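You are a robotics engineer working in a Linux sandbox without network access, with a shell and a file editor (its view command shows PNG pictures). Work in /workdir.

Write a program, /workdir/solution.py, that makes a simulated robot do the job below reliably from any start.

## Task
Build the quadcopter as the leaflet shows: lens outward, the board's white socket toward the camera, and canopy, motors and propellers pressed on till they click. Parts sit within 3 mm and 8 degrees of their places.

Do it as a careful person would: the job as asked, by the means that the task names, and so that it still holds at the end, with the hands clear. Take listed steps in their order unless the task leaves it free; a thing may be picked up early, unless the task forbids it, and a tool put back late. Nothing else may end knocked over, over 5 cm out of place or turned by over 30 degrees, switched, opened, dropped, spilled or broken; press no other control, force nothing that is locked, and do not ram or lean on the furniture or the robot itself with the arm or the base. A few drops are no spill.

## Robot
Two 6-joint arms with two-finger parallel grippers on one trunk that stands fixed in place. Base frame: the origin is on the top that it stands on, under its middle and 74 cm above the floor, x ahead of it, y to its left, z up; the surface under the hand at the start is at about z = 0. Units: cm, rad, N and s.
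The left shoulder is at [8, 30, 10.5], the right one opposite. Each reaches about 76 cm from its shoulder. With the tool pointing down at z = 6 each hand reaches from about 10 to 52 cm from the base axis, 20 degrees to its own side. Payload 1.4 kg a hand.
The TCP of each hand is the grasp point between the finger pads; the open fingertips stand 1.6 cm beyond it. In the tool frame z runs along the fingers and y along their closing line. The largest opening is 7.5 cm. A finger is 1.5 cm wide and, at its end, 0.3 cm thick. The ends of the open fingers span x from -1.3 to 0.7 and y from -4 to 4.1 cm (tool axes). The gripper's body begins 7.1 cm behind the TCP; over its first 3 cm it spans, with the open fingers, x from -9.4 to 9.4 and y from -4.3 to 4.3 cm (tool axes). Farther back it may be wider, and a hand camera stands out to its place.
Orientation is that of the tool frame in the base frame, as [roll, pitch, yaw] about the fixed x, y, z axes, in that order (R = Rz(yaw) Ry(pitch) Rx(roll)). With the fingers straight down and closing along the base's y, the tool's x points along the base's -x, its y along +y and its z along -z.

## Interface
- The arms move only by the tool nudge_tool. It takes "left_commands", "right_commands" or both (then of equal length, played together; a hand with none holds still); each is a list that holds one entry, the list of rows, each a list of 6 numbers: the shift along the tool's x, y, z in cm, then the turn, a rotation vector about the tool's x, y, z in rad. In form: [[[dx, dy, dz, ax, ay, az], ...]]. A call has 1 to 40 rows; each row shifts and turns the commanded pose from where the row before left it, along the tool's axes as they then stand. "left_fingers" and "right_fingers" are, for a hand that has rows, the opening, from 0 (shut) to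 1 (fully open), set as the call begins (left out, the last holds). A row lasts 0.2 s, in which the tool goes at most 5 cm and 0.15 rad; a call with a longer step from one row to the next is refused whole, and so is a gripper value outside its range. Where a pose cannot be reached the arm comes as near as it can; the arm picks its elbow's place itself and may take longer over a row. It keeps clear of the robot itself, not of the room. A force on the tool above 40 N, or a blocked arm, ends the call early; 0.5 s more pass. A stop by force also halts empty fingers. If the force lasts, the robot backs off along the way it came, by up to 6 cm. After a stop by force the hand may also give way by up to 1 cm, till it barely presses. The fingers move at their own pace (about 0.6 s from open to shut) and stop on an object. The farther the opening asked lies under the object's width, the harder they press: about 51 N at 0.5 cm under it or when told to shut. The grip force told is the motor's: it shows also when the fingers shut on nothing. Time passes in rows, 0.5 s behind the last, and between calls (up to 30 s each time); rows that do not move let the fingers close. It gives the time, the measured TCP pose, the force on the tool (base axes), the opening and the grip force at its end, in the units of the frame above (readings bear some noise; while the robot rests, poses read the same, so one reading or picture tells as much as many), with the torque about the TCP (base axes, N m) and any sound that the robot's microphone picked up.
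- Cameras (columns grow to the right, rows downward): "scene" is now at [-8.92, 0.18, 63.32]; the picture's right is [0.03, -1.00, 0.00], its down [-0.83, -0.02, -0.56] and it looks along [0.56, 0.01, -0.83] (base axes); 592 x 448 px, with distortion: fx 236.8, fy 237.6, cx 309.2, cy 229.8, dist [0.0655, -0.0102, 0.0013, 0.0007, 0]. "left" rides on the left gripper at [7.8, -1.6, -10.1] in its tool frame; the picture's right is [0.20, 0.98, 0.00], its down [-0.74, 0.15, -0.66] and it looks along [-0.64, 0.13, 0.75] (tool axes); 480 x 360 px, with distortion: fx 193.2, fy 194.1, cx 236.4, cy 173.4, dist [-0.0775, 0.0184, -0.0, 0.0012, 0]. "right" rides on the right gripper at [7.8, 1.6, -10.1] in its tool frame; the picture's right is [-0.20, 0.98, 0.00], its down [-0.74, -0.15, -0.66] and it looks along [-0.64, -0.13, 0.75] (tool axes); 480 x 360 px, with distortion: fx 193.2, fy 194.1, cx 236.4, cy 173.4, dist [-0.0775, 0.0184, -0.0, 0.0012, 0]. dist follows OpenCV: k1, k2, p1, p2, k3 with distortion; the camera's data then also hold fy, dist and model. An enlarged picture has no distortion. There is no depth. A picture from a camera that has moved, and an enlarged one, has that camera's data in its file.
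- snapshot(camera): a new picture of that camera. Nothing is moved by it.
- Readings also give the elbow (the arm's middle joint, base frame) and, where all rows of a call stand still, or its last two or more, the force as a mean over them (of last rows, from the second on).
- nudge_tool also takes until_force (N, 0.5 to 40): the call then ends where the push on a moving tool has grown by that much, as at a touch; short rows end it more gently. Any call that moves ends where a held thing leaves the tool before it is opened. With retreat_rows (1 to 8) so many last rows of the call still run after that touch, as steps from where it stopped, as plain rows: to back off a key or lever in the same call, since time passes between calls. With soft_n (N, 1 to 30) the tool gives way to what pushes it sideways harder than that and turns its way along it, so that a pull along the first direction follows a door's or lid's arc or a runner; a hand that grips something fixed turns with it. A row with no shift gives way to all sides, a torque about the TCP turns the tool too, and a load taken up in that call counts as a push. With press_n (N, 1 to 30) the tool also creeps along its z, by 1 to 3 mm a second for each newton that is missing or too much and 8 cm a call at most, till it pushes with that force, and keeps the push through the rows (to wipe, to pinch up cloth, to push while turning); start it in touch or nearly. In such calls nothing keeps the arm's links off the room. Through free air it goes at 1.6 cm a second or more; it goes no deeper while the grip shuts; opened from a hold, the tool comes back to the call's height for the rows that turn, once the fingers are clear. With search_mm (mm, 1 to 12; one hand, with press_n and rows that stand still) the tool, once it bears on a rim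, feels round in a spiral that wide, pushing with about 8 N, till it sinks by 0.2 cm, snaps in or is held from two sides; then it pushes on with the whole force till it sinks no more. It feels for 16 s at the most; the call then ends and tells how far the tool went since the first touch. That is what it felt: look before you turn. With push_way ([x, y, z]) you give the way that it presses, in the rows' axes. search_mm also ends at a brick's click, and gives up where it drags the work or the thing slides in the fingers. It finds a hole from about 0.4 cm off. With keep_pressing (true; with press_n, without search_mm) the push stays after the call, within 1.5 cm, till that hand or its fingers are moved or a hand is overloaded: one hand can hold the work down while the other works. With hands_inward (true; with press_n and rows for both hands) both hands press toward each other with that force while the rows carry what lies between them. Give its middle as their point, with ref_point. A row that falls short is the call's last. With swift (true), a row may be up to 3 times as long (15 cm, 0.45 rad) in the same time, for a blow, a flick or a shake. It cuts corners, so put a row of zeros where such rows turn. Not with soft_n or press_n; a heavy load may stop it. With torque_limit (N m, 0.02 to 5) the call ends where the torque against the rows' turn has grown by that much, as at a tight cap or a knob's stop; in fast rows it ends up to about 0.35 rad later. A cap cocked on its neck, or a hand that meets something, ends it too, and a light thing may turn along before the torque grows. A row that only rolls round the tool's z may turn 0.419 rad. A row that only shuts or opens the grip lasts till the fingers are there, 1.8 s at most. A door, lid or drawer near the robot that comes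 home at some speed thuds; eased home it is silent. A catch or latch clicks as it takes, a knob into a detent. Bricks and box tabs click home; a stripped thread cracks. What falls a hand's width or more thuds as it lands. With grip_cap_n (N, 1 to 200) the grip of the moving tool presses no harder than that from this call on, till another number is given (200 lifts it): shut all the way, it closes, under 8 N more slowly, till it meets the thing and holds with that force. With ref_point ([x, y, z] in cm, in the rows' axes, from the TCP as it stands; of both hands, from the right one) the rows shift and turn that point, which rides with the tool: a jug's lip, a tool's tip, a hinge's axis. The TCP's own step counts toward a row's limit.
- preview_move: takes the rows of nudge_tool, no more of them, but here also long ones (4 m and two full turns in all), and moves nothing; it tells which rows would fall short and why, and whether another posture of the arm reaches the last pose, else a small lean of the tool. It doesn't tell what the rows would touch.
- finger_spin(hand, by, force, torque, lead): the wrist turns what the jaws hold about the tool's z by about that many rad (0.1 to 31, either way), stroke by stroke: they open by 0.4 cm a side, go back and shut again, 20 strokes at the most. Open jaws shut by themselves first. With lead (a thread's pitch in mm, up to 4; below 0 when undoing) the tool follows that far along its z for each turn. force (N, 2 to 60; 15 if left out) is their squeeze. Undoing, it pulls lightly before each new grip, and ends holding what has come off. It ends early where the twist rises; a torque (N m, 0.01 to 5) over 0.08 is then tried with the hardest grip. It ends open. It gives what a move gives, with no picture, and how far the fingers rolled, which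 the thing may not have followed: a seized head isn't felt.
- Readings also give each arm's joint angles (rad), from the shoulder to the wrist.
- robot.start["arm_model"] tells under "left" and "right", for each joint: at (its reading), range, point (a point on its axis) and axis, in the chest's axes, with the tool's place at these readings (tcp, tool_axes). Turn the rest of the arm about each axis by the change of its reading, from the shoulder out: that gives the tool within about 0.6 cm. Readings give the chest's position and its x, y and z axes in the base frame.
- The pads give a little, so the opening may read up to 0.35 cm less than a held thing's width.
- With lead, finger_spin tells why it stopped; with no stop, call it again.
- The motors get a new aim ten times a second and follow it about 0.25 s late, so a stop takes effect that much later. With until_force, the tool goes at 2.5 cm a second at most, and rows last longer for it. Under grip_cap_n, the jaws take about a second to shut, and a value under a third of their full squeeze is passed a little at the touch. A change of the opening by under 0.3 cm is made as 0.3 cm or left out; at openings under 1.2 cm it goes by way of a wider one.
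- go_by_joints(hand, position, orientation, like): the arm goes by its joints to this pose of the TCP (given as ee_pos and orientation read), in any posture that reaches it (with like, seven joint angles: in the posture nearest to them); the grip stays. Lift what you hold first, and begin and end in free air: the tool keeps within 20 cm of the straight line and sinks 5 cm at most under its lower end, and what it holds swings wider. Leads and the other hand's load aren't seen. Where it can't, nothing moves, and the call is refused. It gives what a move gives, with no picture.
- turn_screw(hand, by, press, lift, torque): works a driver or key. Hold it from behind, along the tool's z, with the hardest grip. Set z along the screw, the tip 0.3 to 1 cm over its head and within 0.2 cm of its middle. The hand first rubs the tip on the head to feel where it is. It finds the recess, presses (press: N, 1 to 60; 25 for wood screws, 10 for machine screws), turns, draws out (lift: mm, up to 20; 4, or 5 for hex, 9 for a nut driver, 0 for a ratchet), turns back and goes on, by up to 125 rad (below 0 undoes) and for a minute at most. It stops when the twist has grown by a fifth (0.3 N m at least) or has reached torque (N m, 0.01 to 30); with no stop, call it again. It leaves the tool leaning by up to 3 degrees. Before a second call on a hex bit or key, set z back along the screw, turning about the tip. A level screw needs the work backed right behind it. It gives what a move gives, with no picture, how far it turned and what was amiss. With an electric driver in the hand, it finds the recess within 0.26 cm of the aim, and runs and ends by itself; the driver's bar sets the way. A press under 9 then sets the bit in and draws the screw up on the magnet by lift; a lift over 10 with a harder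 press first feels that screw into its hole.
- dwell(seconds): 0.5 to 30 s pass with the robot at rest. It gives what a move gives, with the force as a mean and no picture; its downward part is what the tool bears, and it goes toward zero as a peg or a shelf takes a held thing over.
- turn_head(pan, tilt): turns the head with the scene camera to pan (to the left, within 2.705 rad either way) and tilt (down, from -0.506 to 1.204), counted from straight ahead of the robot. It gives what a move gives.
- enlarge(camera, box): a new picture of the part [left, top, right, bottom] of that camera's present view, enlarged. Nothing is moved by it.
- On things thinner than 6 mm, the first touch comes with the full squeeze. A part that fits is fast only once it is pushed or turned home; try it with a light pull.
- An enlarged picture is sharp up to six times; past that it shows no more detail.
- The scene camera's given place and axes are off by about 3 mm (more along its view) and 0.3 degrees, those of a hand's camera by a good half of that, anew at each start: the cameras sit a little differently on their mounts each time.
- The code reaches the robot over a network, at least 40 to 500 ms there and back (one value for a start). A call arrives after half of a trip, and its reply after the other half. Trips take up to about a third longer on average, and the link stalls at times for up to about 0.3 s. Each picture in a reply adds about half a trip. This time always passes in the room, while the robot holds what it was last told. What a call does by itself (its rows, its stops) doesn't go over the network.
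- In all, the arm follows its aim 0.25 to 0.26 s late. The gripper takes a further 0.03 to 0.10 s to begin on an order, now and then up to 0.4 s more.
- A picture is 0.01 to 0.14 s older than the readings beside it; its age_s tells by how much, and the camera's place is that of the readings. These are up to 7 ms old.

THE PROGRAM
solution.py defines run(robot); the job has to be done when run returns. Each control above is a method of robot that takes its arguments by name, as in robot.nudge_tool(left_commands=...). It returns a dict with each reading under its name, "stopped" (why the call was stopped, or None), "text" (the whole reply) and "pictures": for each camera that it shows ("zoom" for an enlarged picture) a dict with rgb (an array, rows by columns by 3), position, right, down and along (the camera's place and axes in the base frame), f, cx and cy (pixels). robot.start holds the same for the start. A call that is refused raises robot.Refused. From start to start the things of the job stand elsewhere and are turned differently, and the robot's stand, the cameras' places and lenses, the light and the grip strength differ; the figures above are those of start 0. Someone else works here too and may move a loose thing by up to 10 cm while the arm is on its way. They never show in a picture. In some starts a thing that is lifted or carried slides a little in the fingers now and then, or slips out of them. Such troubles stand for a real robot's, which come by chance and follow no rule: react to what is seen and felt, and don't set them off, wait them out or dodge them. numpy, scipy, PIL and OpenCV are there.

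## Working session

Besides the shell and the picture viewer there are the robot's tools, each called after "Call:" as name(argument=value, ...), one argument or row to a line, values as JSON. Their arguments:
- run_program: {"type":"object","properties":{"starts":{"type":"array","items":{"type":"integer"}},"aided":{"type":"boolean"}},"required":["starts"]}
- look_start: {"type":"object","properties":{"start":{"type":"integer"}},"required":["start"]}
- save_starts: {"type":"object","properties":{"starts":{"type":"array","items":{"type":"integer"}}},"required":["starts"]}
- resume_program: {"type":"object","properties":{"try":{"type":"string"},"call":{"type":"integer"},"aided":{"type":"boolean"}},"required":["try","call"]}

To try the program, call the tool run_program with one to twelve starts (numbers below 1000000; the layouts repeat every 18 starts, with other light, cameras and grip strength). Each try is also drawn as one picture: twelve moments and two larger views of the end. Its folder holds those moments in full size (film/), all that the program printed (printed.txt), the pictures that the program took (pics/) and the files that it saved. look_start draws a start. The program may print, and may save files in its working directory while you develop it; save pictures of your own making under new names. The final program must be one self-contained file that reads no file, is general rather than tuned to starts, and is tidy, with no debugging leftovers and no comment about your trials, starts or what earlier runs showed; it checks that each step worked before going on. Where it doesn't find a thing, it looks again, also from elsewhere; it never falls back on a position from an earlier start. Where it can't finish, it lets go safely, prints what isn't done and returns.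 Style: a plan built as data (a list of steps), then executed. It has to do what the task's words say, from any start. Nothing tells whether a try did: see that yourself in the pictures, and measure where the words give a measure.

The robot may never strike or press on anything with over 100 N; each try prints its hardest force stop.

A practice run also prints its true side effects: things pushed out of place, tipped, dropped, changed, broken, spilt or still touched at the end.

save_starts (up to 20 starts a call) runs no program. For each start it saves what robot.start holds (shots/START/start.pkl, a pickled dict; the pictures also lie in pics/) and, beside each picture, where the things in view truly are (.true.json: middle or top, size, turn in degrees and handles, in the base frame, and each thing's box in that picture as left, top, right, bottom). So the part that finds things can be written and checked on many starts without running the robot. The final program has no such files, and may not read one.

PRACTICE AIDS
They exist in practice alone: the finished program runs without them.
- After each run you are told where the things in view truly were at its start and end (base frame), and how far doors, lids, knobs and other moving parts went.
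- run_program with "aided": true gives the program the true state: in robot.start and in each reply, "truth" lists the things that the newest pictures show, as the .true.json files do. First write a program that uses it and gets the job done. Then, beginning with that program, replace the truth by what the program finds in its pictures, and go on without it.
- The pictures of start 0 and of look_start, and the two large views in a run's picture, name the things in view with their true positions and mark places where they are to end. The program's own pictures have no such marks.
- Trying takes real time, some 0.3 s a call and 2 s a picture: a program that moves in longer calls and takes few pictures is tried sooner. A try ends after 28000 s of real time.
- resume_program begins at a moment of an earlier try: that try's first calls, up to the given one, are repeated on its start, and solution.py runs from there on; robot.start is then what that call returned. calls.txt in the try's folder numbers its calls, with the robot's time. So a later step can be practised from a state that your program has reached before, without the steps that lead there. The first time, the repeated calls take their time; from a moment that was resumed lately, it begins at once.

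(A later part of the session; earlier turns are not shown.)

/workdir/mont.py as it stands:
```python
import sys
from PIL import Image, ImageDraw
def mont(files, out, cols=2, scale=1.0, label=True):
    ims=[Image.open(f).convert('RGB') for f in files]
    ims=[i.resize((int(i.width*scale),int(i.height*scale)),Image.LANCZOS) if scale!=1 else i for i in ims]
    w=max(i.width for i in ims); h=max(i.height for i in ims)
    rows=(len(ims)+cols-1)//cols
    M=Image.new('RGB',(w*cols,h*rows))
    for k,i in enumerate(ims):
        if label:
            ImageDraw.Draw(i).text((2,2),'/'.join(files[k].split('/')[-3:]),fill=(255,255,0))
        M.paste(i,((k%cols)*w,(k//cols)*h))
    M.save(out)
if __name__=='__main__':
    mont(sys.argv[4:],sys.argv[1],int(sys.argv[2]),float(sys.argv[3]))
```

```bash
cd /workdir; mkdir -p dev; cat > dev/kin.py <<'EOF'
import numpy as np
from scipy.spatial.transform import Rotation as Rot
def Rx(a):
    c,s=np.cos(a),np.sin(a); return np.array([[1,0,0],[0,c,-s],[0,s,c]])
def Ry(a):
    c,s=np.cos(a),np.sin(a); return np.array([[c,0,s],[0,1,0],[-s,0,c]])
def Rz(a):
    c,s=np.cos(a),np.sin(a); return np.array([[c,-s,0],[s,c,0],[0,0,1]])
R0=np.array([[0,0,1.],[0,1,0],[-1,0,0]])
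LO=np.array([-2.58,-1.536,0.035,-1.536,0.035,-2.059]);HI=np.array([2.58,2.059,3.054,1.536,3.107,2.059])
def fk(side,q):
    sg=1 if side=='left' else -1
    q1,s,e,w,v,r=q
    A=Rz(-sg*q1); p=np.array([6,30*sg,10.5])+A@[2,0,0]
    A=A@Ry(s); p=p+A@[0,0,26.4]; el=p
    A=A@Ry(e-np.pi/2); p=p+A@[24.5,0,6.0]
    A=A@Ry(w); p=p+A@[7.4,0,0]
    A=A@Rz(sg*(v-np.pi/2))@Rx(-sg*r)
    return p+A@[16.63,0,-4.4],A@R0
def ik(side,p,R):
    sg=1 if side=='left' else -1
    c=p-R@[4.4,0,16.63]-np.array([6,30*sg,10.5])
    phi=np.arctan2(c[1],c[0]); A=Rz(-phi)@R@R0.T
    z=A[:,0]; v=np.arcsin(np.clip(z[1],-1,1)); pit=np.arctan2(-z[2],z[0])
    if pit<-np.pi/2: pit+=2*np.pi
    B=Rz(-v)@Ry(-pit)@A; r=np.arctan2(B[2,1],B[1,1])
    x=np.hypot(c[0],c[1])-2-7.4*np.cos(pit); h=c[2]+7.4*np.sin(pit)
    a,b=26.4,np.hypot(24.5,6); d=np.hypot(x,h)
    cs=(d*d-a*a-b*b)/(2*a*b)
    if abs(cs)>1: return None
    bend=np.arccos(cs); s=np.arctan2(x,h)-np.arctan2(b*np.sin(bend),a+b*np.cos(bend))
    e=bend+np.arctan2(6,24.5)
    return np.array([-sg*phi,s,e,pit-s-e+np.pi/2,sg*v+np.pi/2,-sg*r])
def margin(q):
    return -9 if q is None else min((q-LO).min(),(HI-q).min())
def down(yaw): return Rz(yaw)@np.diag([-1.,1,-1])
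EOF
cd dev; python3 - <<'EOF'
from kin import *
np.set_printoptions(precision=3,suppress=True)
print(fk('left',[0.792, 0.279, 1.408, 1.456, 1.566, -0.771]))
R=Rot.from_euler('xyz',[-2.726, 1.566, 1.993]).as_matrix()
print(ik('left',np.array([25.08, 5.0, 11.9]),R),[0.415, -0.147, 0.0, 2.88, -1.15, 0.422, -0.01])
R=Rot.from_euler('xyz',[3.137, 0.003, 3.135]).as_matrix()
print(ik('right',np.array([39.87, -29.72, 13.11]),R),[0.005, 0.435, 0.0, 1.271, 1.435, 1.566, 0.012])
for tilt in (-30,-15,0,10,20,30):
  print('tilt',tilt)
  for z in (1,3,5,7,9,12,15):
    out=[]
    for yaw in (0,1.57):
        rs=[r for r in np.arange(2,80,0.5) if margin(ik('left',np.array([6+r,30,z]),Ry(-np.radians(tilt))@down(yaw)))>0.02]
        out.append((min(rs),max(rs)) if rs else None)
    print('  ',z,out)
EOF
```

```text
(array([29.979,  9.954, 14.958]), array([[-0.008,  1.   , -0.004],
       [ 1.   ,  0.008, -0.002],
       [-0.002, -0.004, -1.   ]]))
[ 0.416 -0.144  2.882 -1.156  0.423 -0.008] [0.415, -0.147, 0.0, 2.88, -1.15, 0.422, -0.01]
[0.005 0.435 1.269 1.435 1.566 0.011] [0.005, 0.435, 0.0, 1.271, 1.435, 1.566, 0.012]
tilt -30
   1 [(np.float64(2.0), np.float64(29.5)), (np.float64(2.0), np.float64(31.0))]
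   3 [(np.float64(2.0), np.float64(27.5)), (np.float64(2.0), np.float64(28.5))]
   5 [(np.float64(2.0), np.float64(25.0)), (np.float64(2.0), np.float64(25.0))]
   7 [(np.float64(2.0), np.float64(22.0)), (np.float64(6.0), np.float64(20.0))]
   9 [(np.float64(3.5), np.float64(16.5)), None]
   12 [None, None]
   15 [None, None]
tilt -15
   1 [(np.float64(2.0), np.float64(38.5)), (np.float64(2.0), np.float64(42.0))]
   3 [(np.float64(2.0), np.float64(37.0)), (np.float64(2.0), np.float64(40.0))]
   5 [(np.float64(2.0), np.float64(35.5)), (np.float64(2.0), np.float64(38.0))]
   7 [(np.float64(2.0), np.float64(33.0)), (np.float64(4.5), np.float64(35.5))]
   9 [(np.float64(3.0), np.float64(30.0)), (np.float64(8.0), np.float64(32.5))]
   12 [(np.float64(10.0), np.float64(23.5)), None]
   15 [None, None]
tilt 0
   1 [(np.float64(2.0), np.float64(46.5)), (np.float64(2.0), np.float64(51.0))]
   3 [(np.float64(2.0), np.float64(45.5)), (np.float64(2.0), np.float64(50.0))]
   5 [(np.float64(2.0), np.float64(44.5)), (np.float64(2.0), np.float64(49.0))]
   7 [(np.float64(2.0), np.float64(43.0)), (np.float64(4.0), np.float64(47.5))]
   9 [(np.float64(3.0), np.float64(41.5)), (np.float64(6.0), np.float64(46.0))]
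   12 [(np.float64(6.5), np.float64(38.5)), (np.float64(10.0), np.float64(42.5))]
   15 [(np.float64(11.5), np.float64(33.5)), (np.float64(15.0), np.float64(37.5))]
tilt 10
   1 [(np.float64(2.0), np.float64(51.0)), (np.float64(2.0), np.float64(55.5))]
   3 [(np.float64(2.0), np.float64(50.5)), (np.float64(2.0), np.float64(55.0))]
   5 [(np.float64(2.0), np.float64(49.5)), (np.float64(2.5), np.float64(54.0))]
   7 [(np.float64(2.0), np.float64(48.5)), (np.float64(4.5), np.float64(53.0))]
   9 [(np.float64(3.5), np.float64(47.5)), (np.float64(6.0), np.float64(52.0))]
   12 [(np.float64(5.5), np.float64(45.5)), (np.float64(8.5), np.float64(50.0))]
   15 [(np.float64(8.5), np.float64(42.5)), (np.float64(11.5), np.float64(47.5))]
tilt 20
   1 [(np.float64(2.0), np.float64(55.5)), (np.float64(2.0), np.float64(59.5))]
   3 [(np.float64(2.0), np.float64(54.5)), (np.float64(2.0), np.float64(59.0))]
   5 [(np.float64(2.5), np.float64(54.0)), (np.float64(5.0), np.float64(58.5))]
   7 [(np.float64(3.0), np.float64(53.0)), (np.float64(6.5), np.float64(57.5))]
   9 [(np.float64(3.5), np.float64(52.5)), (np.float64(7.5), np.float64(57.0))]
   12 [(np.float64(5.0), np.float64(50.5)), (np.float64(8.5), np.float64(55.5))]
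   15 [(np.float64(7.0), np.float64(48.5)), (np.float64(10.5), np.float64(53.5))]
tilt 30
   1 [(np.float64(6.0), np.float64(60.0)), (np.float64(2.0), np.float64(64.0))]
   3 [(np.float64(5.0), np.float64(59.0)), (np.float64(2.0), np.float64(63.5))]
   5 [(np.float64(5.0), np.float64(58.5)), (np.float64(7.5), np.float64(63.0))]
   7 [(np.float64(5.0), np.float64(57.5)), (np.float64(8.5), np.float64(62.0))]
   9 [(np.float64(5.0), np.float64(57.0)), (np.float64(9.0), np.float64(61.5))]
   12 [(np.float64(5.0), np.float64(55.5)), (np.float64(10.0), np.float64(60.0))]
   15 [(np.float64(5.5), np.float64(53.5)), (np.float64(11.0), np.float64(58.5))]
```

```bash
cd /workdir; cat > dev/lib0.py <<'EOF'
import numpy as np, time, pickle
from kin import *
np.set_printoptions(precision=3,suppress=True,linewidth=160)
CAMP={'left':np.array([7.8,-1.6,-10.1]),'right':np.array([7.8,1.6,-10.1])}
class Bot:
    def __init__(s,robot):
        s.r=robot; s.last=robot.start; s.log=open('log.txt','w'); s.pics=[]
        s.truth=robot.start.get('truth',[])
    def say(s,*a): print(*a,file=s.log,flush=True)
    def call(s,name,**k):
        r=getattr(s.r,name)(**k)
        if 'left_ee_pos' in r: s.last=r
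        if r.get('stopped'): s.say('STOPPED',r['stopped'])
        for key in r:
            if 'reach' in key or 'sound' in key or 'heard' in key: s.say('   ',key,r[key])
        return r
    def pose(s,h):
        return np.array(s.last[h+'_ee_pos']),Rot.from_euler('xyz',s.last[h+'_orientation']).as_matrix()
    def q(s,h): return np.delete(np.array(s.last[h+'_joint angles']),2)
    def rows(s,p0,R0_,p1,R1,step=4,turn=0.14):
        rv=Rot.from_matrix(R0_.T@R1).as_rotvec()
        n=int(max(1,np.ceil(np.linalg.norm(p1-p0)/step),np.ceil(np.linalg.norm(rv)/turn)))
        out=[];R=R0_
        for i in range(n):
            out.append([float(x) for x in np.r_[R.T@(p1-p0)/n,rv/n]])
            R=R@Rot.from_rotvec(rv/n).as_matrix()
        return out
    def move(s,h,p,R,step=4,fingers=None,hold=0,**k):
        p0,R0_=s.pose(h)
        rows=s.rows(p0,R0_,np.array(p,float),R,step)+[[0]*6]*hold
        if fingers is not None: k[h+'_fingers']=fingers
        return s.call('nudge_tool',**{h+'_commands':[rows]},**k)
    def grip(s,h,f,n=4,**k):
        return s.call('nudge_tool',**{h+'_commands':[[[0]*6]*n],h+'_fingers':f},**k)
    def go(s,h,p,R):
        q=ik(h,np.array(p,float),R)
        if margin(q)<0: s.say('unreachable',p,q); return None
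        return s.call('go_by_joints',hand=h,position=[float(x) for x in p],orientation=[float(x) for x in Rot.from_matrix(R).as_euler('xyz')],like=[float(x) for x in np.insert(q,2,0)])
    def snap(s,c,tag=''):
        r=s.call('snapshot',camera=c); p=dict(r['pictures'][c]); p.update(tag=tag,cam=c,zoom=False,state={k:v for k,v in s.last.items() if k not in('pictures','text','arm_model')},truth=r.get('truth')); s.pics.append(p); return p
    def zoom(s,c,box,tag=''):
        r=s.call('enlarge',camera=c,box=[int(round(b)) for b in box]); p=dict(r['pictures']['zoom']); p.update(tag=tag,cam=c,zoom=True,box=box,state={k:v for k,v in s.last.items() if k not in('pictures','text','arm_model')},truth=r.get('truth')); s.pics.append(p); return p
    def save(s): pickle.dump(s.pics,open('pics.pkl','wb'))
    def thing(s,name,i=0): return [t for t in s.truth if name in t['name']][i]
def proj(p,X):
    d=np.array(X)-p['position']; return np.array([p['cx']+p['f']*(d@p['right'])/(d@p['along']),p['cy']+p['f']*(d@p['down'])/(d@p['along'])])
def boxat(c,w,W=480,H=360):
    h=w*H/W; x=np.clip(c[0]-w/2,0,W-w); y=np.clip(c[1]-h/2,0,H-h); return [x,y,x+w,y+h]
EOF
cat > solution.py <<'EOF'
import sys; sys.path.insert(0,'/workdir/dev')
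from lib0 import *
def run(robot):
    b=Bot(robot); h='left'
    f=b.thing('frame'); c=np.array(f['centre']); fy=np.radians(f['yaw'])
    # frame from several directions
    for i,(yaw,tilt,off,z) in enumerate([(-0.9,0,0,9),(0.6,0,0,9),(-2.3,0,0,9),(-0.9,0.45,2,9)]):
        R=down(yaw)@Ry(-tilt*0)
        p=c+[0,0,z-2]+R[:,0]*(2+off*2)
        if b.go(h,p,R) is None: continue
        s=b.snap(h,'frame%d'%i)
        b.zoom(h,boxat(proj(s,c),300),'frame%d'%i)
        for loc in ([0,0,0],[0,-4,0],[6.2,6.2,0],[-6.2,-6.2,0]):
            b.zoom(h,boxat(proj(s,c+Rz(fy)@loc),130 if loc[0]==0 else 100),'frame%d'%i)
    for name,i in (('flight board',0),('camera',0),('battery',0),('motor',2),('canopy',0),('orange',0)):
        t=b.thing(name,i); c=np.array(t['centre'])
        for yaw in (-0.9,0.7):
            R=down(yaw)
            p=np.array([c[0],c[1],7])+R[:,0]*1.0
            p0,_=b.pose(h)
            if b.go(h,p,R) is None: continue
            s=b.snap(h,name)
            b.zoom(h,boxat(proj(s,c),100 if name!='orange' else 150),name)
    # small step response
    R=down(-0.5); p=np.array([30,10,8.]); b.go(h,p,R)
    for ax in range(3):
        for d in [0.05]*5+[-0.05]*5+[0.2,-0.2]:
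            row=[0]*6; row[ax]=d
            p0,_=b.pose(h)
            r=b.call('nudge_tool',left_commands=[[row]])
            p1,R1=b.pose(h); b.say(ax,d,R.T@(p1-p),b.q(h),r['left_wrist_force'])
    b.save()
EOF
```

```text
(no output)
```

Call:
run_program(
  starts=[2],
  aided=true,
)

```text
start 2: the program ran to its end; ended at 54 s after 89 calls; force stops 0; side effects: none; picture: runs/004_start2/film.png
truly, at the start (base frame, cm): quadcopter frame middle [17.4, -2.9, 2.0], turned 89.0 degrees; flight battery middle [13.3, 10.2, 0.8], turned -75.0 degrees; flight board middle [38.9, 20.5, 1.9], turned -106.0 degrees; flight camera middle [32.4, 16.5, 1.2], turned 5.0 degrees; quadcopter motor middle [40.4, -2.6, 0.9], turned -32.0 degrees; quadcopter motor middle [31.6, 8.1, 0.9], turned -39.0 degrees; quadcopter motor middle [32.0, 29.3, 0.9], turned -79.0 degrees; quadcopter motor middle [27.4, 14.7, 0.9], turned 151.0 degrees; orange propeller middle [13.9, -20.5, 0.6], turned 4.0 degrees; blue propeller middle [27.9, -21.7, 1.5], turned -114.0 degrees; orange propeller middle [38.7, -10.5, 0.6], turned -173.0 degrees; blue propeller middle [21.7, -18.3, 0.6], turned -89.0 degrees; white canopy middle [43.6, -27.7, 1.3], turned -166.0 degrees; board rest middle [38.9, 20.5, 0.7], turned -106.0 degrees; propeller board middle [30.8, -25.6, 0.8], turned -88.0 degrees; quadcopter leaflet middle [56.4, 0.8, 13.3], turned -91.0 degrees
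truly, at the end (base frame, cm): quadcopter frame middle [17.4, -2.9, 2.0], turned 89.0 degrees; flight battery middle [13.3, 10.2, 0.8], turned -75.0 degrees; flight board middle [38.9, 20.5, 1.9], turned -106.0 degrees; flight camera middle [32.4, 16.5, 1.2], turned 5.0 degrees; quadcopter motor middle [40.4, -2.6, 0.9], turned -32.0 degrees; quadcopter motor middle [31.6, 8.1, 0.9], turned -39.0 degrees; quadcopter motor middle [32.0, 29.3, 0.9], turned -79.0 degrees; quadcopter motor middle [27.4, 14.7, 0.9], turned 151.0 degrees; orange propeller middle [13.9, -20.5, 0.6], turned 4.0 degrees; blue propeller middle [27.9, -21.7, 1.5], turned -114.0 degrees; orange propeller middle [38.7, -10.5, 0.6], turned -173.0 degrees; blue propeller middle [21.7, -18.3, 0.6], turned -89.0 degrees; white canopy middle [43.6, -27.7, 1.3], turned -166.0 degrees; board rest middle [38.9, 20.5, 0.7], turned -106.0 degrees; propeller board middle [30.8, -25.6, 0.8], turned -88.0 degrees; quadcopter leaflet middle [56.4, 0.8, 13.3], turned -91.0 degrees
```

```bash
cd /workdir; d=$(ls -d runs/* | tail -1); cat $d/log.txt; ls $d/pics/*.png | wc -l; python3 -c "
import pickle
for i,p in enumerate(pickle.load(open('$d/pics.pkl','rb'))): print(i,p['tag'],p['zoom'],p['f'],end=' | ')"
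```

```text
unreachable [ 42.978 -26.917   7.   ] None
unreachable [ 42.835 -28.344   7.   ] None
unreachable [ 13.278 -19.717   7.   ] None
unreachable [ 13.135 -21.144   7.   ] None
0 0.05 [-0.066 -0.101  0.   ] [0.67  0.328 1.62  1.189 1.566 0.173] [-0.1, 0.4, 0.9]
0 0.05 [-0.002 -0.067  0.05 ] [0.67  0.328 1.621 1.189 1.566 0.173] [0.7, -1.3, -0.4]
0 0.05 [ 0.037 -0.1    0.07 ] [0.67  0.328 1.623 1.189 1.566 0.173] [0.6, -1.0, -0.8]
0 0.05 [ 0.133 -0.027  0.13 ] [0.67  0.326 1.628 1.187 1.566 0.173] [1.4, -1.0, 0.0]
0 0.05 [ 0.227 -0.044  0.1  ] [0.67  0.323 1.63  1.189 1.566 0.173] [0.9, -0.4, -0.5]
0 -0.05 [ 0.213 -0.048  0.09 ] [0.67  0.323 1.63  1.189 1.566 0.173] [-0.6, -0.2, 0.3]
0 -0.05 [ 0.213 -0.048  0.09 ] [0.67  0.323 1.63  1.189 1.566 0.173] [-0.6, -0.4, 0.9]
0 -0.05 [ 0.114 -0.062 -0.01 ] [0.67  0.325 1.625 1.189 1.566 0.173] [-0.8, -1.3, -1.6]
0 -0.05 [ 0.058 -0.123 -0.03 ] [0.672 0.325 1.623 1.189 1.566 0.173] [-1.2, 0.3, 0.4]
0 -0.05 [ 0.049 -0.118 -0.03 ] [0.672 0.325 1.623 1.189 1.566 0.173] [-1.4, -0.1, -0.8]
0 0.2 [ 0.076 -0.133 -0.03 ] [0.672 0.325 1.623 1.189 1.566 0.173] [0.7, -1.2, -0.8]
0 -0.2 [ 0.043 -0.172 -0.04 ] [0.674 0.326 1.621 1.19  1.566 0.173] [-1.4, 1.2, 0.4]
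1 0.05 [ 0.024 -0.081  0.01 ] [0.67  0.328 1.621 1.19  1.566 0.173] [0.3, 0.2, 0.5]
1 0.05 [ 0.024 -0.081  0.01 ] [0.67  0.328 1.621 1.19  1.566 0.173] [-0.5, -0.5, -0.2]
1 0.05 [-0.001 -0.022  0.02 ] [0.668 0.33  1.62  1.19  1.566 0.173] [-0.9, 1.5, -1.2]
1 0.05 [-0.032  0.109  0.03 ] [0.665 0.328 1.62  1.19  1.566 0.169] [0.3, 1.1, -0.5]
1 0.05 [-0.032  0.109  0.03 ] [0.665 0.328 1.62  1.19  1.566 0.169] [-0.8, 0.4, -0.2]
1 -0.05 [-0.032  0.109  0.03 ] [0.665 0.328 1.62  1.19  1.566 0.169] [-1.1, -0.2, 0.1]
1 -0.05 [-0.047  0.06   0.01 ] [0.667 0.33  1.62  1.19  1.566 0.169] [-0.6, -0.1, -0.1]
1 -0.05 [-0.042  0.069  0.01 ] [0.667 0.33  1.62  1.19  1.566 0.169] [0.1, 0.3, 0.2]
1 -0.05 [-0.023 -0.022  0.02 ] [0.668 0.328 1.62  1.19  1.566 0.169] [-0.2, -0.7, 0.0]
1 -0.05 [-0.023 -0.022  0.02 ] [0.668 0.328 1.62  1.19  1.566 0.169] [-0.5, -0.7, 0.6]
1 0.2 [-0.023  0.104 -0.02 ] [0.665 0.328 1.618 1.192 1.566 0.168] [-1.1, 0.4, -0.3]
1 -0.2 [-0.045  0.002 -0.04 ] [0.668 0.33  1.618 1.192 1.566 0.169] [-0.3, -0.3, -0.5]
2 0.05 [-0.004  0.014  0.01 ] [0.667 0.33  1.62  1.192 1.566 0.168] [-0.7, -0.9, 0.0]
2 0.05 [0.049 0.007 0.06 ] [0.668 0.33  1.621 1.192 1.566 0.169] [0.4, -0.1, 0.4]
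2 0.05 [0.049 0.007 0.06 ] [0.668 0.33  1.621 1.192 1.566 0.169] [-0.3, -0.4, -0.1]
2 0.05 [0.054 0.016 0.06 ] [0.668 0.33  1.621 1.192 1.566 0.169] [0.7, 0.0, 0.6]
2 0.05 [0.046 0.021 0.15 ] [0.668 0.33  1.623 1.189 1.566 0.169] [-0.6, 0.3, 0.3]
2 -0.05 [0.077 0.015 0.16 ] [0.668 0.33  1.625 1.189 1.566 0.169] [0.0, 0.7, 0.1]
2 -0.05 [ 0.029 -0.05   0.13 ] [0.67  0.332 1.621 1.189 1.566 0.169] [-1.3, 0.3, -0.1]
2 -0.05 [ 0.029 -0.05   0.13 ] [0.67  0.332 1.621 1.189 1.566 0.169] [-0.6, 0.7, 0.3]
2 -0.05 [-0.006 -0.053  0.08 ] [0.67  0.33  1.62  1.189 1.566 0.169] [0.9, 0.0, -0.1]
2 -0.05 [-0.002 -0.045  0.09 ] [0.67  0.332 1.62  1.189 1.566 0.169] [0.3, -0.4, -0.6]
2 0.2 [0.046 0.021 0.16 ] [0.668 0.33  1.625 1.189 1.566 0.169] [1.9, -0.5, 0.4]
2 -0.2 [-0.008  0.027  0.04 ] [0.667 0.33  1.618 1.192 1.566 0.168] [-0.2, 0.0, -0.7]
43
0 frame0 False 193.2 | 1 frame0 True 286.8 | 2 frame0 True 697.0 | 3 frame0 True 700.9 | 4 frame0 True 829.8 | 5 frame0 True 913.8 | 6 frame1 False 193.2 | 7 frame1 True 286.6 | 8 frame1 True 692.8 | 9 frame1 True 696.1 | 10 frame1 True 879.7 | 11 frame1 True 858.9 | 12 frame2 False 193.2 | 13 frame2 True 286.6 | 14 frame2 True 696.6 | 15 frame2 True 680.4 | 16 frame2 True 851.0 | 17 frame2 True 888.9 | 18 frame3 False 193.2 | 19 frame3 True 288.1 | 20 frame3 True 702.3 | 21 frame3 True 697.9 | 22 frame3 True 876.8 | 23 frame3 True 906.1 | 24 flight board False 193.2 | 25 flight board True 911.5 | 26 flight board False 193.2 | 27 flight board True 910.4 | 28 camera False 193.2 | 29 camera True 910.4 | 30 camera False 193.2 | 31 camera True 909.4 | 32 battery False 193.2 | 33 battery True 909.4 | 34 battery False 193.2 | 35 battery True 909.4 | 36 motor False 193.2 | 37 motor True 909.4 | 38 motor False 193.2 | 39 motor True 908.2 | 
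```

```bash
cd /workdir; cat > dev/show.py <<'EOF'
import pickle,sys,glob,numpy as np
from PIL import Image,ImageDraw
def grid(ims,out,cols,labels=None,scale=1):
    ims=[Image.fromarray(i) if isinstance(i,np.ndarray) else i for i in ims]
    if scale!=1: ims=[i.resize((int(i.width*scale),int(i.height*scale)),Image.LANCZOS) for i in ims]
    w=max(i.width for i in ims);h=max(i.height for i in ims)
    M=Image.new('RGB',(w*cols,h*((len(ims)+cols-1)//cols)))
    for k,i in enumerate(ims):
        if labels: ImageDraw.Draw(i).text((2,2),str(labels[k]),fill=(255,255,0))
        M.paste(i,((k%cols)*w,(k//cols)*h))
    M.save(out)
def load(run): return pickle.load(open(glob.glob(f'/workdir/runs/{int(run):03d}_*')[0]+'/pics.pkl','rb'))
if __name__=='__main__':
    P=load(sys.argv[1]); idx=[int(i) for i in sys.argv[4:]]
    grid([P[i]['rgb'] for i in idx],'/workdir/tmp/a.png',int(sys.argv[2]),[f"{i} {P[i]['tag']}" for i in idx],float(sys.argv[3]))
EOF
python3 dev/show.py 4 3 1 1 2 3 4 5 7 8 9 14; cp tmp/a.png tmp/b.png;  python3 dev/show.py 4 3 1 25 27 29 31 33 35 37 39 24
```

```text
(no output)
```

View /workdir/tmp/b.png

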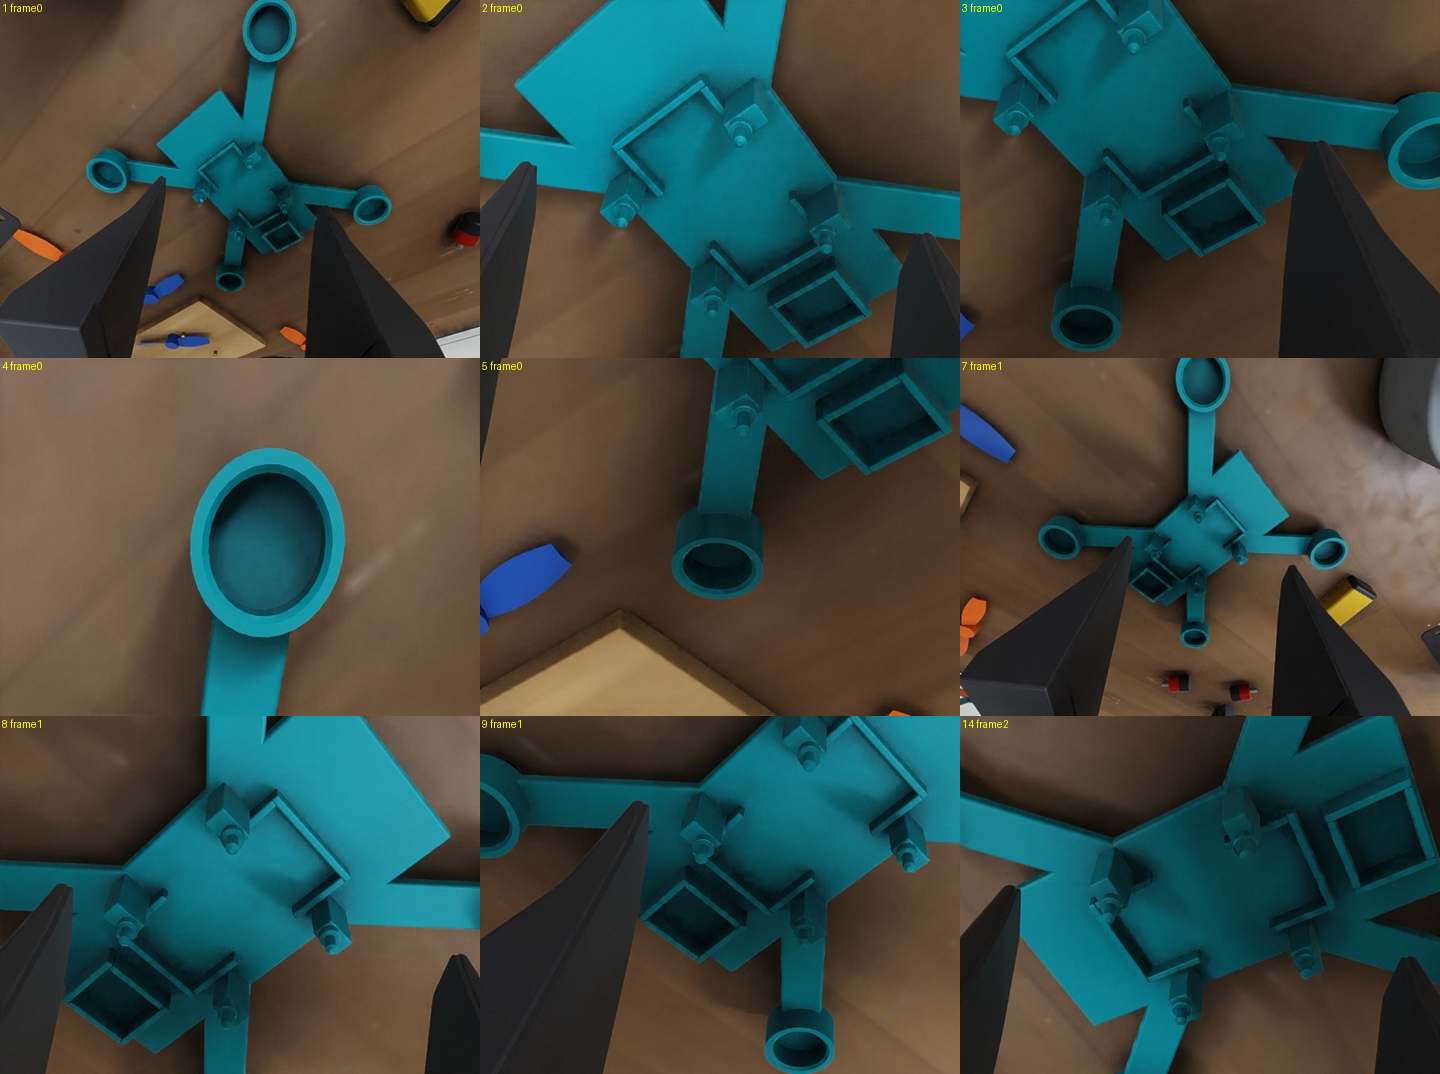

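View /workdir/tmp/a.png

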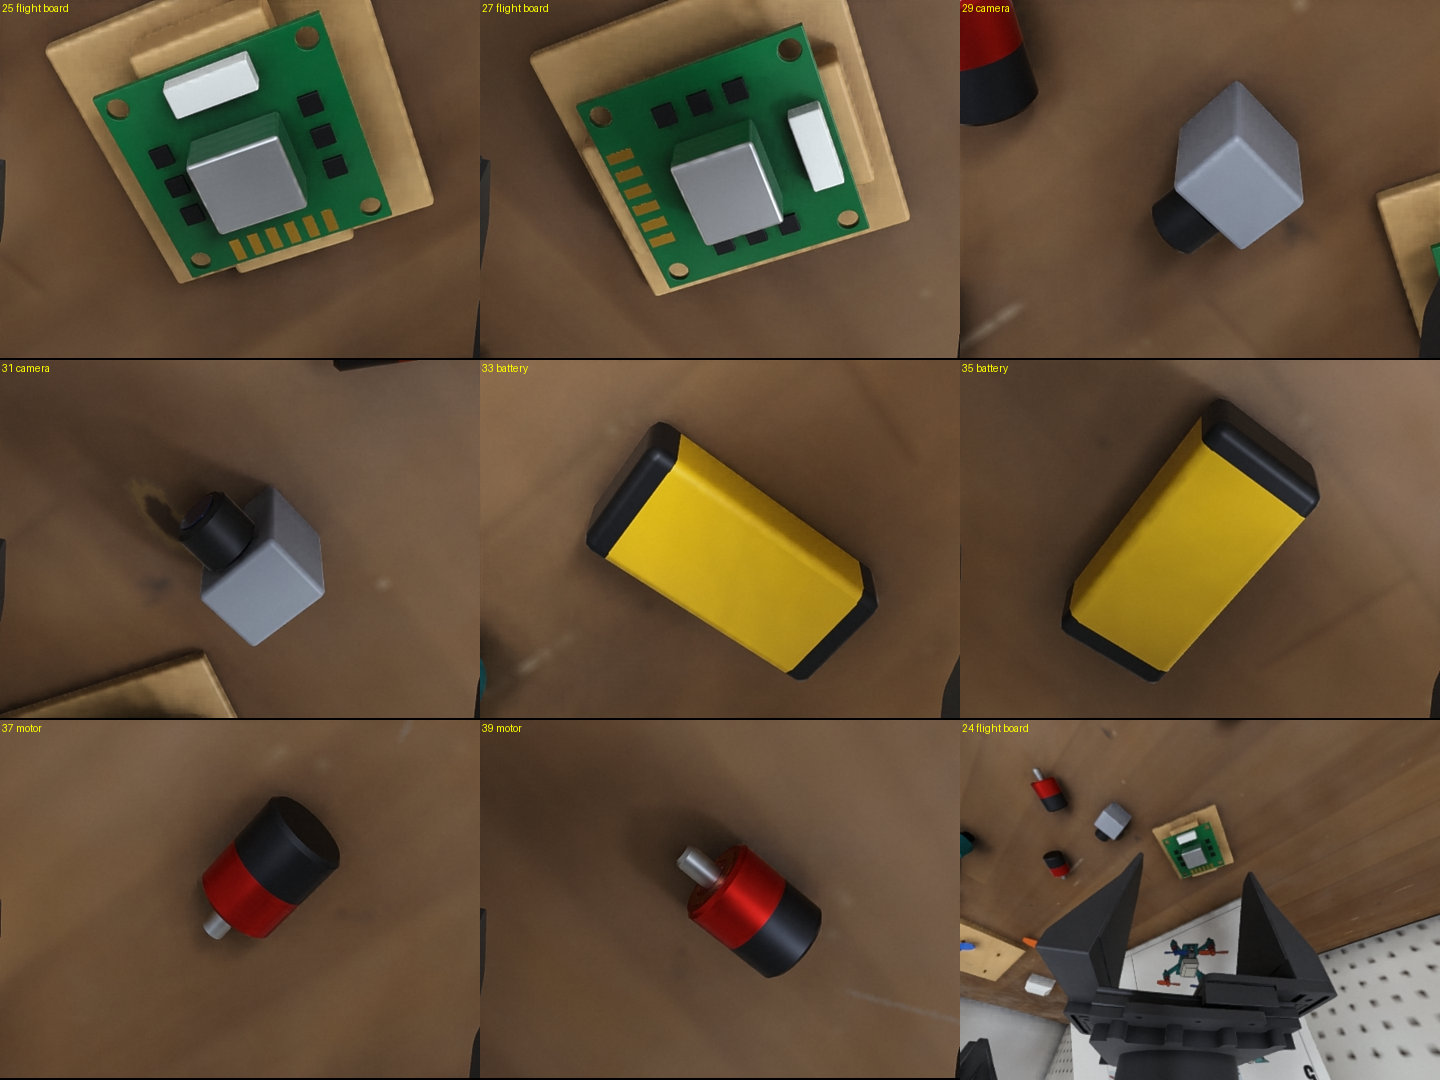

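```bash
cd /workdir; cat > dev/rect.py <<'EOF'
import numpy as np, cv2, json
from kin import *
def loadpic(path):
    j=json.load(open(path.replace('.png','.json'))); p={k:(np.array(v) if isinstance(v,list) else v) for k,v in j.items()}
    p['rgb']=cv2.imread(path)[:,:,::-1].copy(); return p
def rectify(p,T,z,ext,res=0.02,gridstep=1):
    xs=np.arange(-ext,ext,res); X,Y=np.meshgrid(xs,-xs)
    P=np.stack([X,Y,np.full_like(X,z)],-1)@T[:3,:3].T+T[:3,3]-p['position']
    w=P@p['along']; u=p['cx']+p['f']*(P@p['right'])/w-0.5; v=p['cy']+p['f']*(P@p['down'])/w-0.5
    im=cv2.remap(p['rgb'],u.astype('f4'),v.astype('f4'),cv2.INTER_CUBIC)
    im=np.clip(im*1.5,0,255).astype('u1')
    for g in np.arange(-int(ext),int(ext)+.01,gridstep):
        k=int(round((g+ext)/res))
        if 0<=k<len(xs):
            im[k,::4]=(255,255,0) if abs(g)>1e-6 else (255,0,0); im[::4,k]=(255,255,0) if abs(g)>1e-6 else (255,0,0)
    return im
def pose(p,yaw):
    T=np.eye(4);T[:3,:3]=Rz(np.radians(yaw));T[:3,3]=p;return T
EOF
cd dev; python3 - <<'EOF'
from rect import *; from show import grid
p=loadpic('../runs/002_start0/pics/006_zoom.png')
T=pose([31.3,10.9,0],-85)
grid([rectify(p,T,z,8.5,0.02) for z in (1.2,2.2)],'../tmp/a.png',2)
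EOF
```

```text
(no output)
```

View /workdir/tmp/a.png

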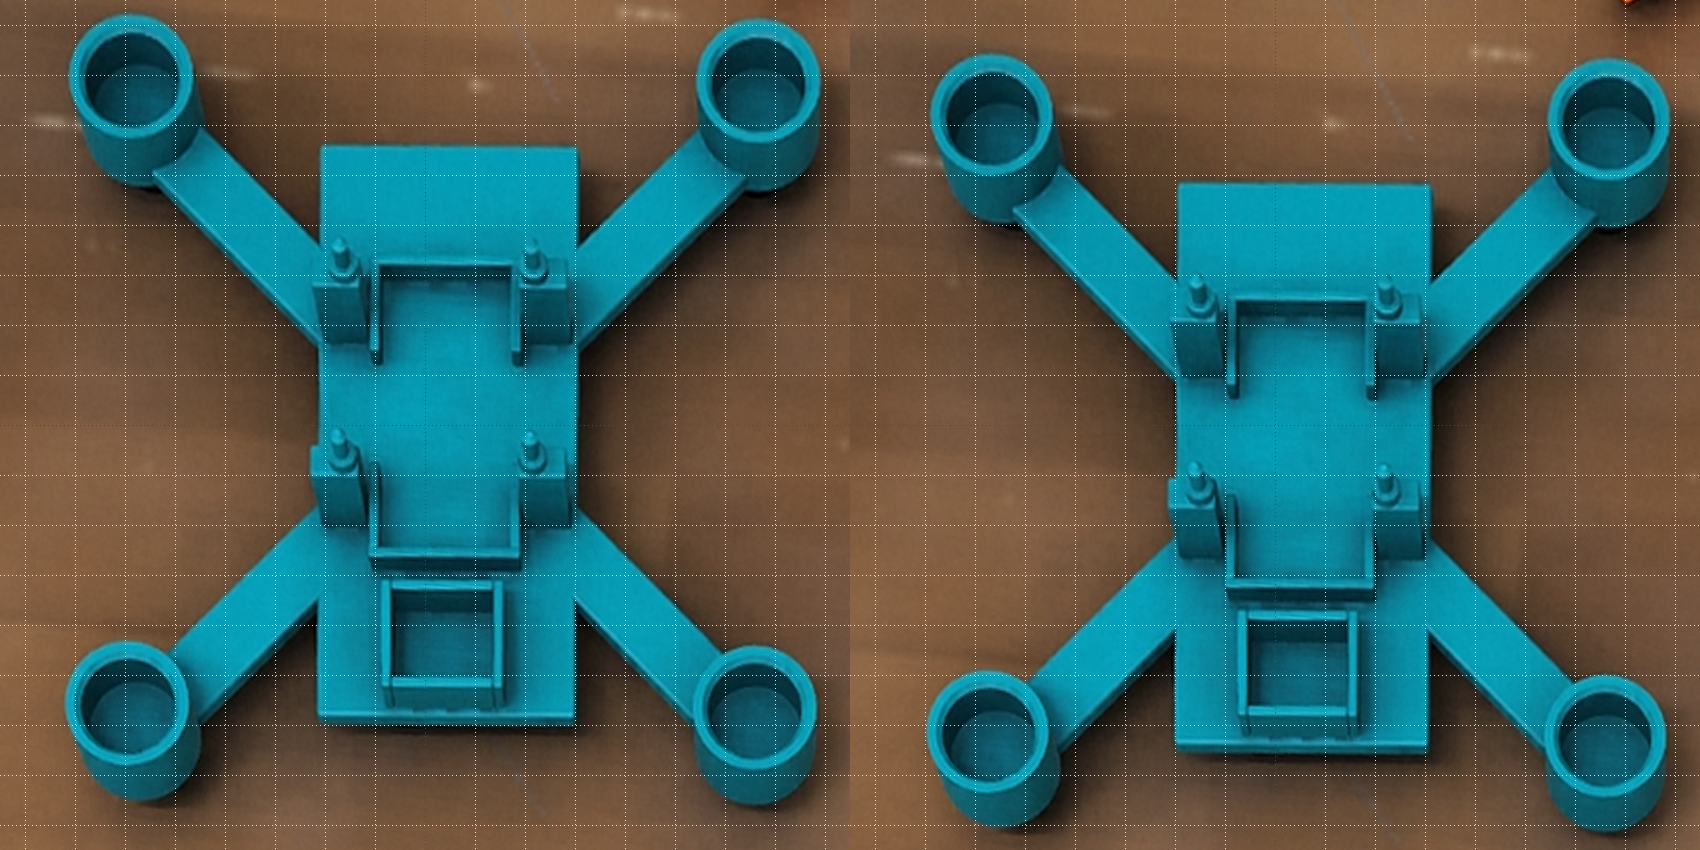

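```bash
cd /workdir; python3 - <<'EOF'
import json,cv2,numpy as np,pickle
# colour statistics of wood per camera and start
for s in range(0,18):
    st=pickle.load(open(f'shots/{s}/start.pkl','rb'))
    out=[]
    for c in('scene','left','right'):
        im=st['pictures'][c]['rgb'].astype(float)
        reg=im[220:330,200:420] if c=='scene' else im[:130,120:380]
        m=np.median(reg.reshape(-1,3),0)
        l=np.log(m+8)
        hp=im-cv2.GaussianBlur(im,(0,0),1.5); hp=hp[220:330,200:420] if c=='scene' else hp[:130,120:380]
        out.append('%s u%.2f v%.2f n%.1f'%(m.astype(int),l[0]-l[1],l[2]-l[1],1.48*np.median(np.abs(hp))))
    print(s,*out,sep='  |  ')
EOF
python3 mont.py tmp/a.png 6 0.6 shots/{1,2,3,4,5,6,7,8,9,10,11,12,13,14,15,16,17,0}/pics/000_left.png
```

```text
0  |  [100  76  56] u0.25 v-0.27 n1.9  |  [87 69 50] u0.21 v-0.28 n1.1  |  [88 64 45] u0.29 v-0.31 n2.0
1  |  [88 63 42] u0.30 v-0.35 n2.2  |  [90 68 46] u0.25 v-0.34 n2.5  |  [85 64 43] u0.26 v-0.34 n2.3
2  |  [102  81  58] u0.21 v-0.30 n2.2  |  [106  81  59] u0.25 v-0.28 n1.0  |  [126  98  70] u0.23 v-0.31 n1.1
3  |  [104  77  50] u0.28 v-0.38 n2.7  |  [83 63 44] u0.25 v-0.31 n1.2  |  [78 59 40] u0.25 v-0.33 n0.9
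4  |  [104  79  59] u0.25 v-0.26 n2.2  |  [87 69 50] u0.21 v-0.28 n1.8  |  [88 67 49] u0.25 v-0.27 n1.8
5  |  [96 72 49] u0.26 v-0.34 n2.5  |  [126  95  66] u0.26 v-0.33 n1.1  |  [101  74  49] u0.28 v-0.36 n1.6
6  |  [116  81  53] u0.33 v-0.38 n2.2  |  [121  88  58] u0.30 v-0.37 n1.0  |  [190 152  98] u0.21 v-0.41 n1.3
7  |  [95 70 46] u0.28 v-0.37 n1.8  |  [91 66 44] u0.29 v-0.35 n2.0  |  [109  89  58] u0.19 v-0.39 n0.9
8  |  [126  97  66] u0.24 v-0.35 n2.8  |  [116  90  62] u0.24 v-0.34 n2.2  |  [184 160 110] u0.13 v-0.35 n2.4
9  |  [94 67 43] u0.31 v-0.39 n1.7  |  [98 67 42] u0.35 v-0.41 n1.1  |  [96 65 40] u0.35 v-0.42 n1.1
10  |  [115  83  52] u0.30 v-0.42 n1.8  |  [107  79  47] u0.28 v-0.46 n1.7  |  [159 127  75] u0.21 v-0.49 n1.6
11  |  [97 75 51] u0.24 v-0.34 n2.6  |  [112  84  57] u0.27 v-0.35 n1.8  |  [79 57 38] u0.29 v-0.35 n1.9
12  |  [86 67 45] u0.23 v-0.35 n1.9  |  [86 65 41] u0.25 v-0.40 n1.9  |  [123  89  56] u0.30 v-0.42 n1.2
13  |  [93 77 57] u0.17 v-0.27 n1.8  |  [82 70 53] u0.14 v-0.25 n0.8  |  [81 61 44] u0.25 v-0.28 n1.0
14  |  [97 70 46] u0.30 v-0.37 n2.3  |  [111  80  53] u0.30 v-0.37 n0.9  |  [142 111  67] u0.23 v-0.46 n1.0
15  |  [105  79  53] u0.26 v-0.36 n1.9  |  [123  93  61] u0.26 v-0.38 n1.0  |  [104  78  50] u0.26 v-0.39 n0.9
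16  |  [100  79  61] u0.22 v-0.23 n1.9  |  [112  83  60] u0.28 v-0.29 n1.0  |  [176 142  93] u0.20 v-0.40 n1.7
17  |  [89 63 39] u0.31 v-0.41 n2.0  |  [95 68 41] u0.30 v-0.44 n1.2  |  [104  76  49] u0.29 v-0.39 n1.6
```

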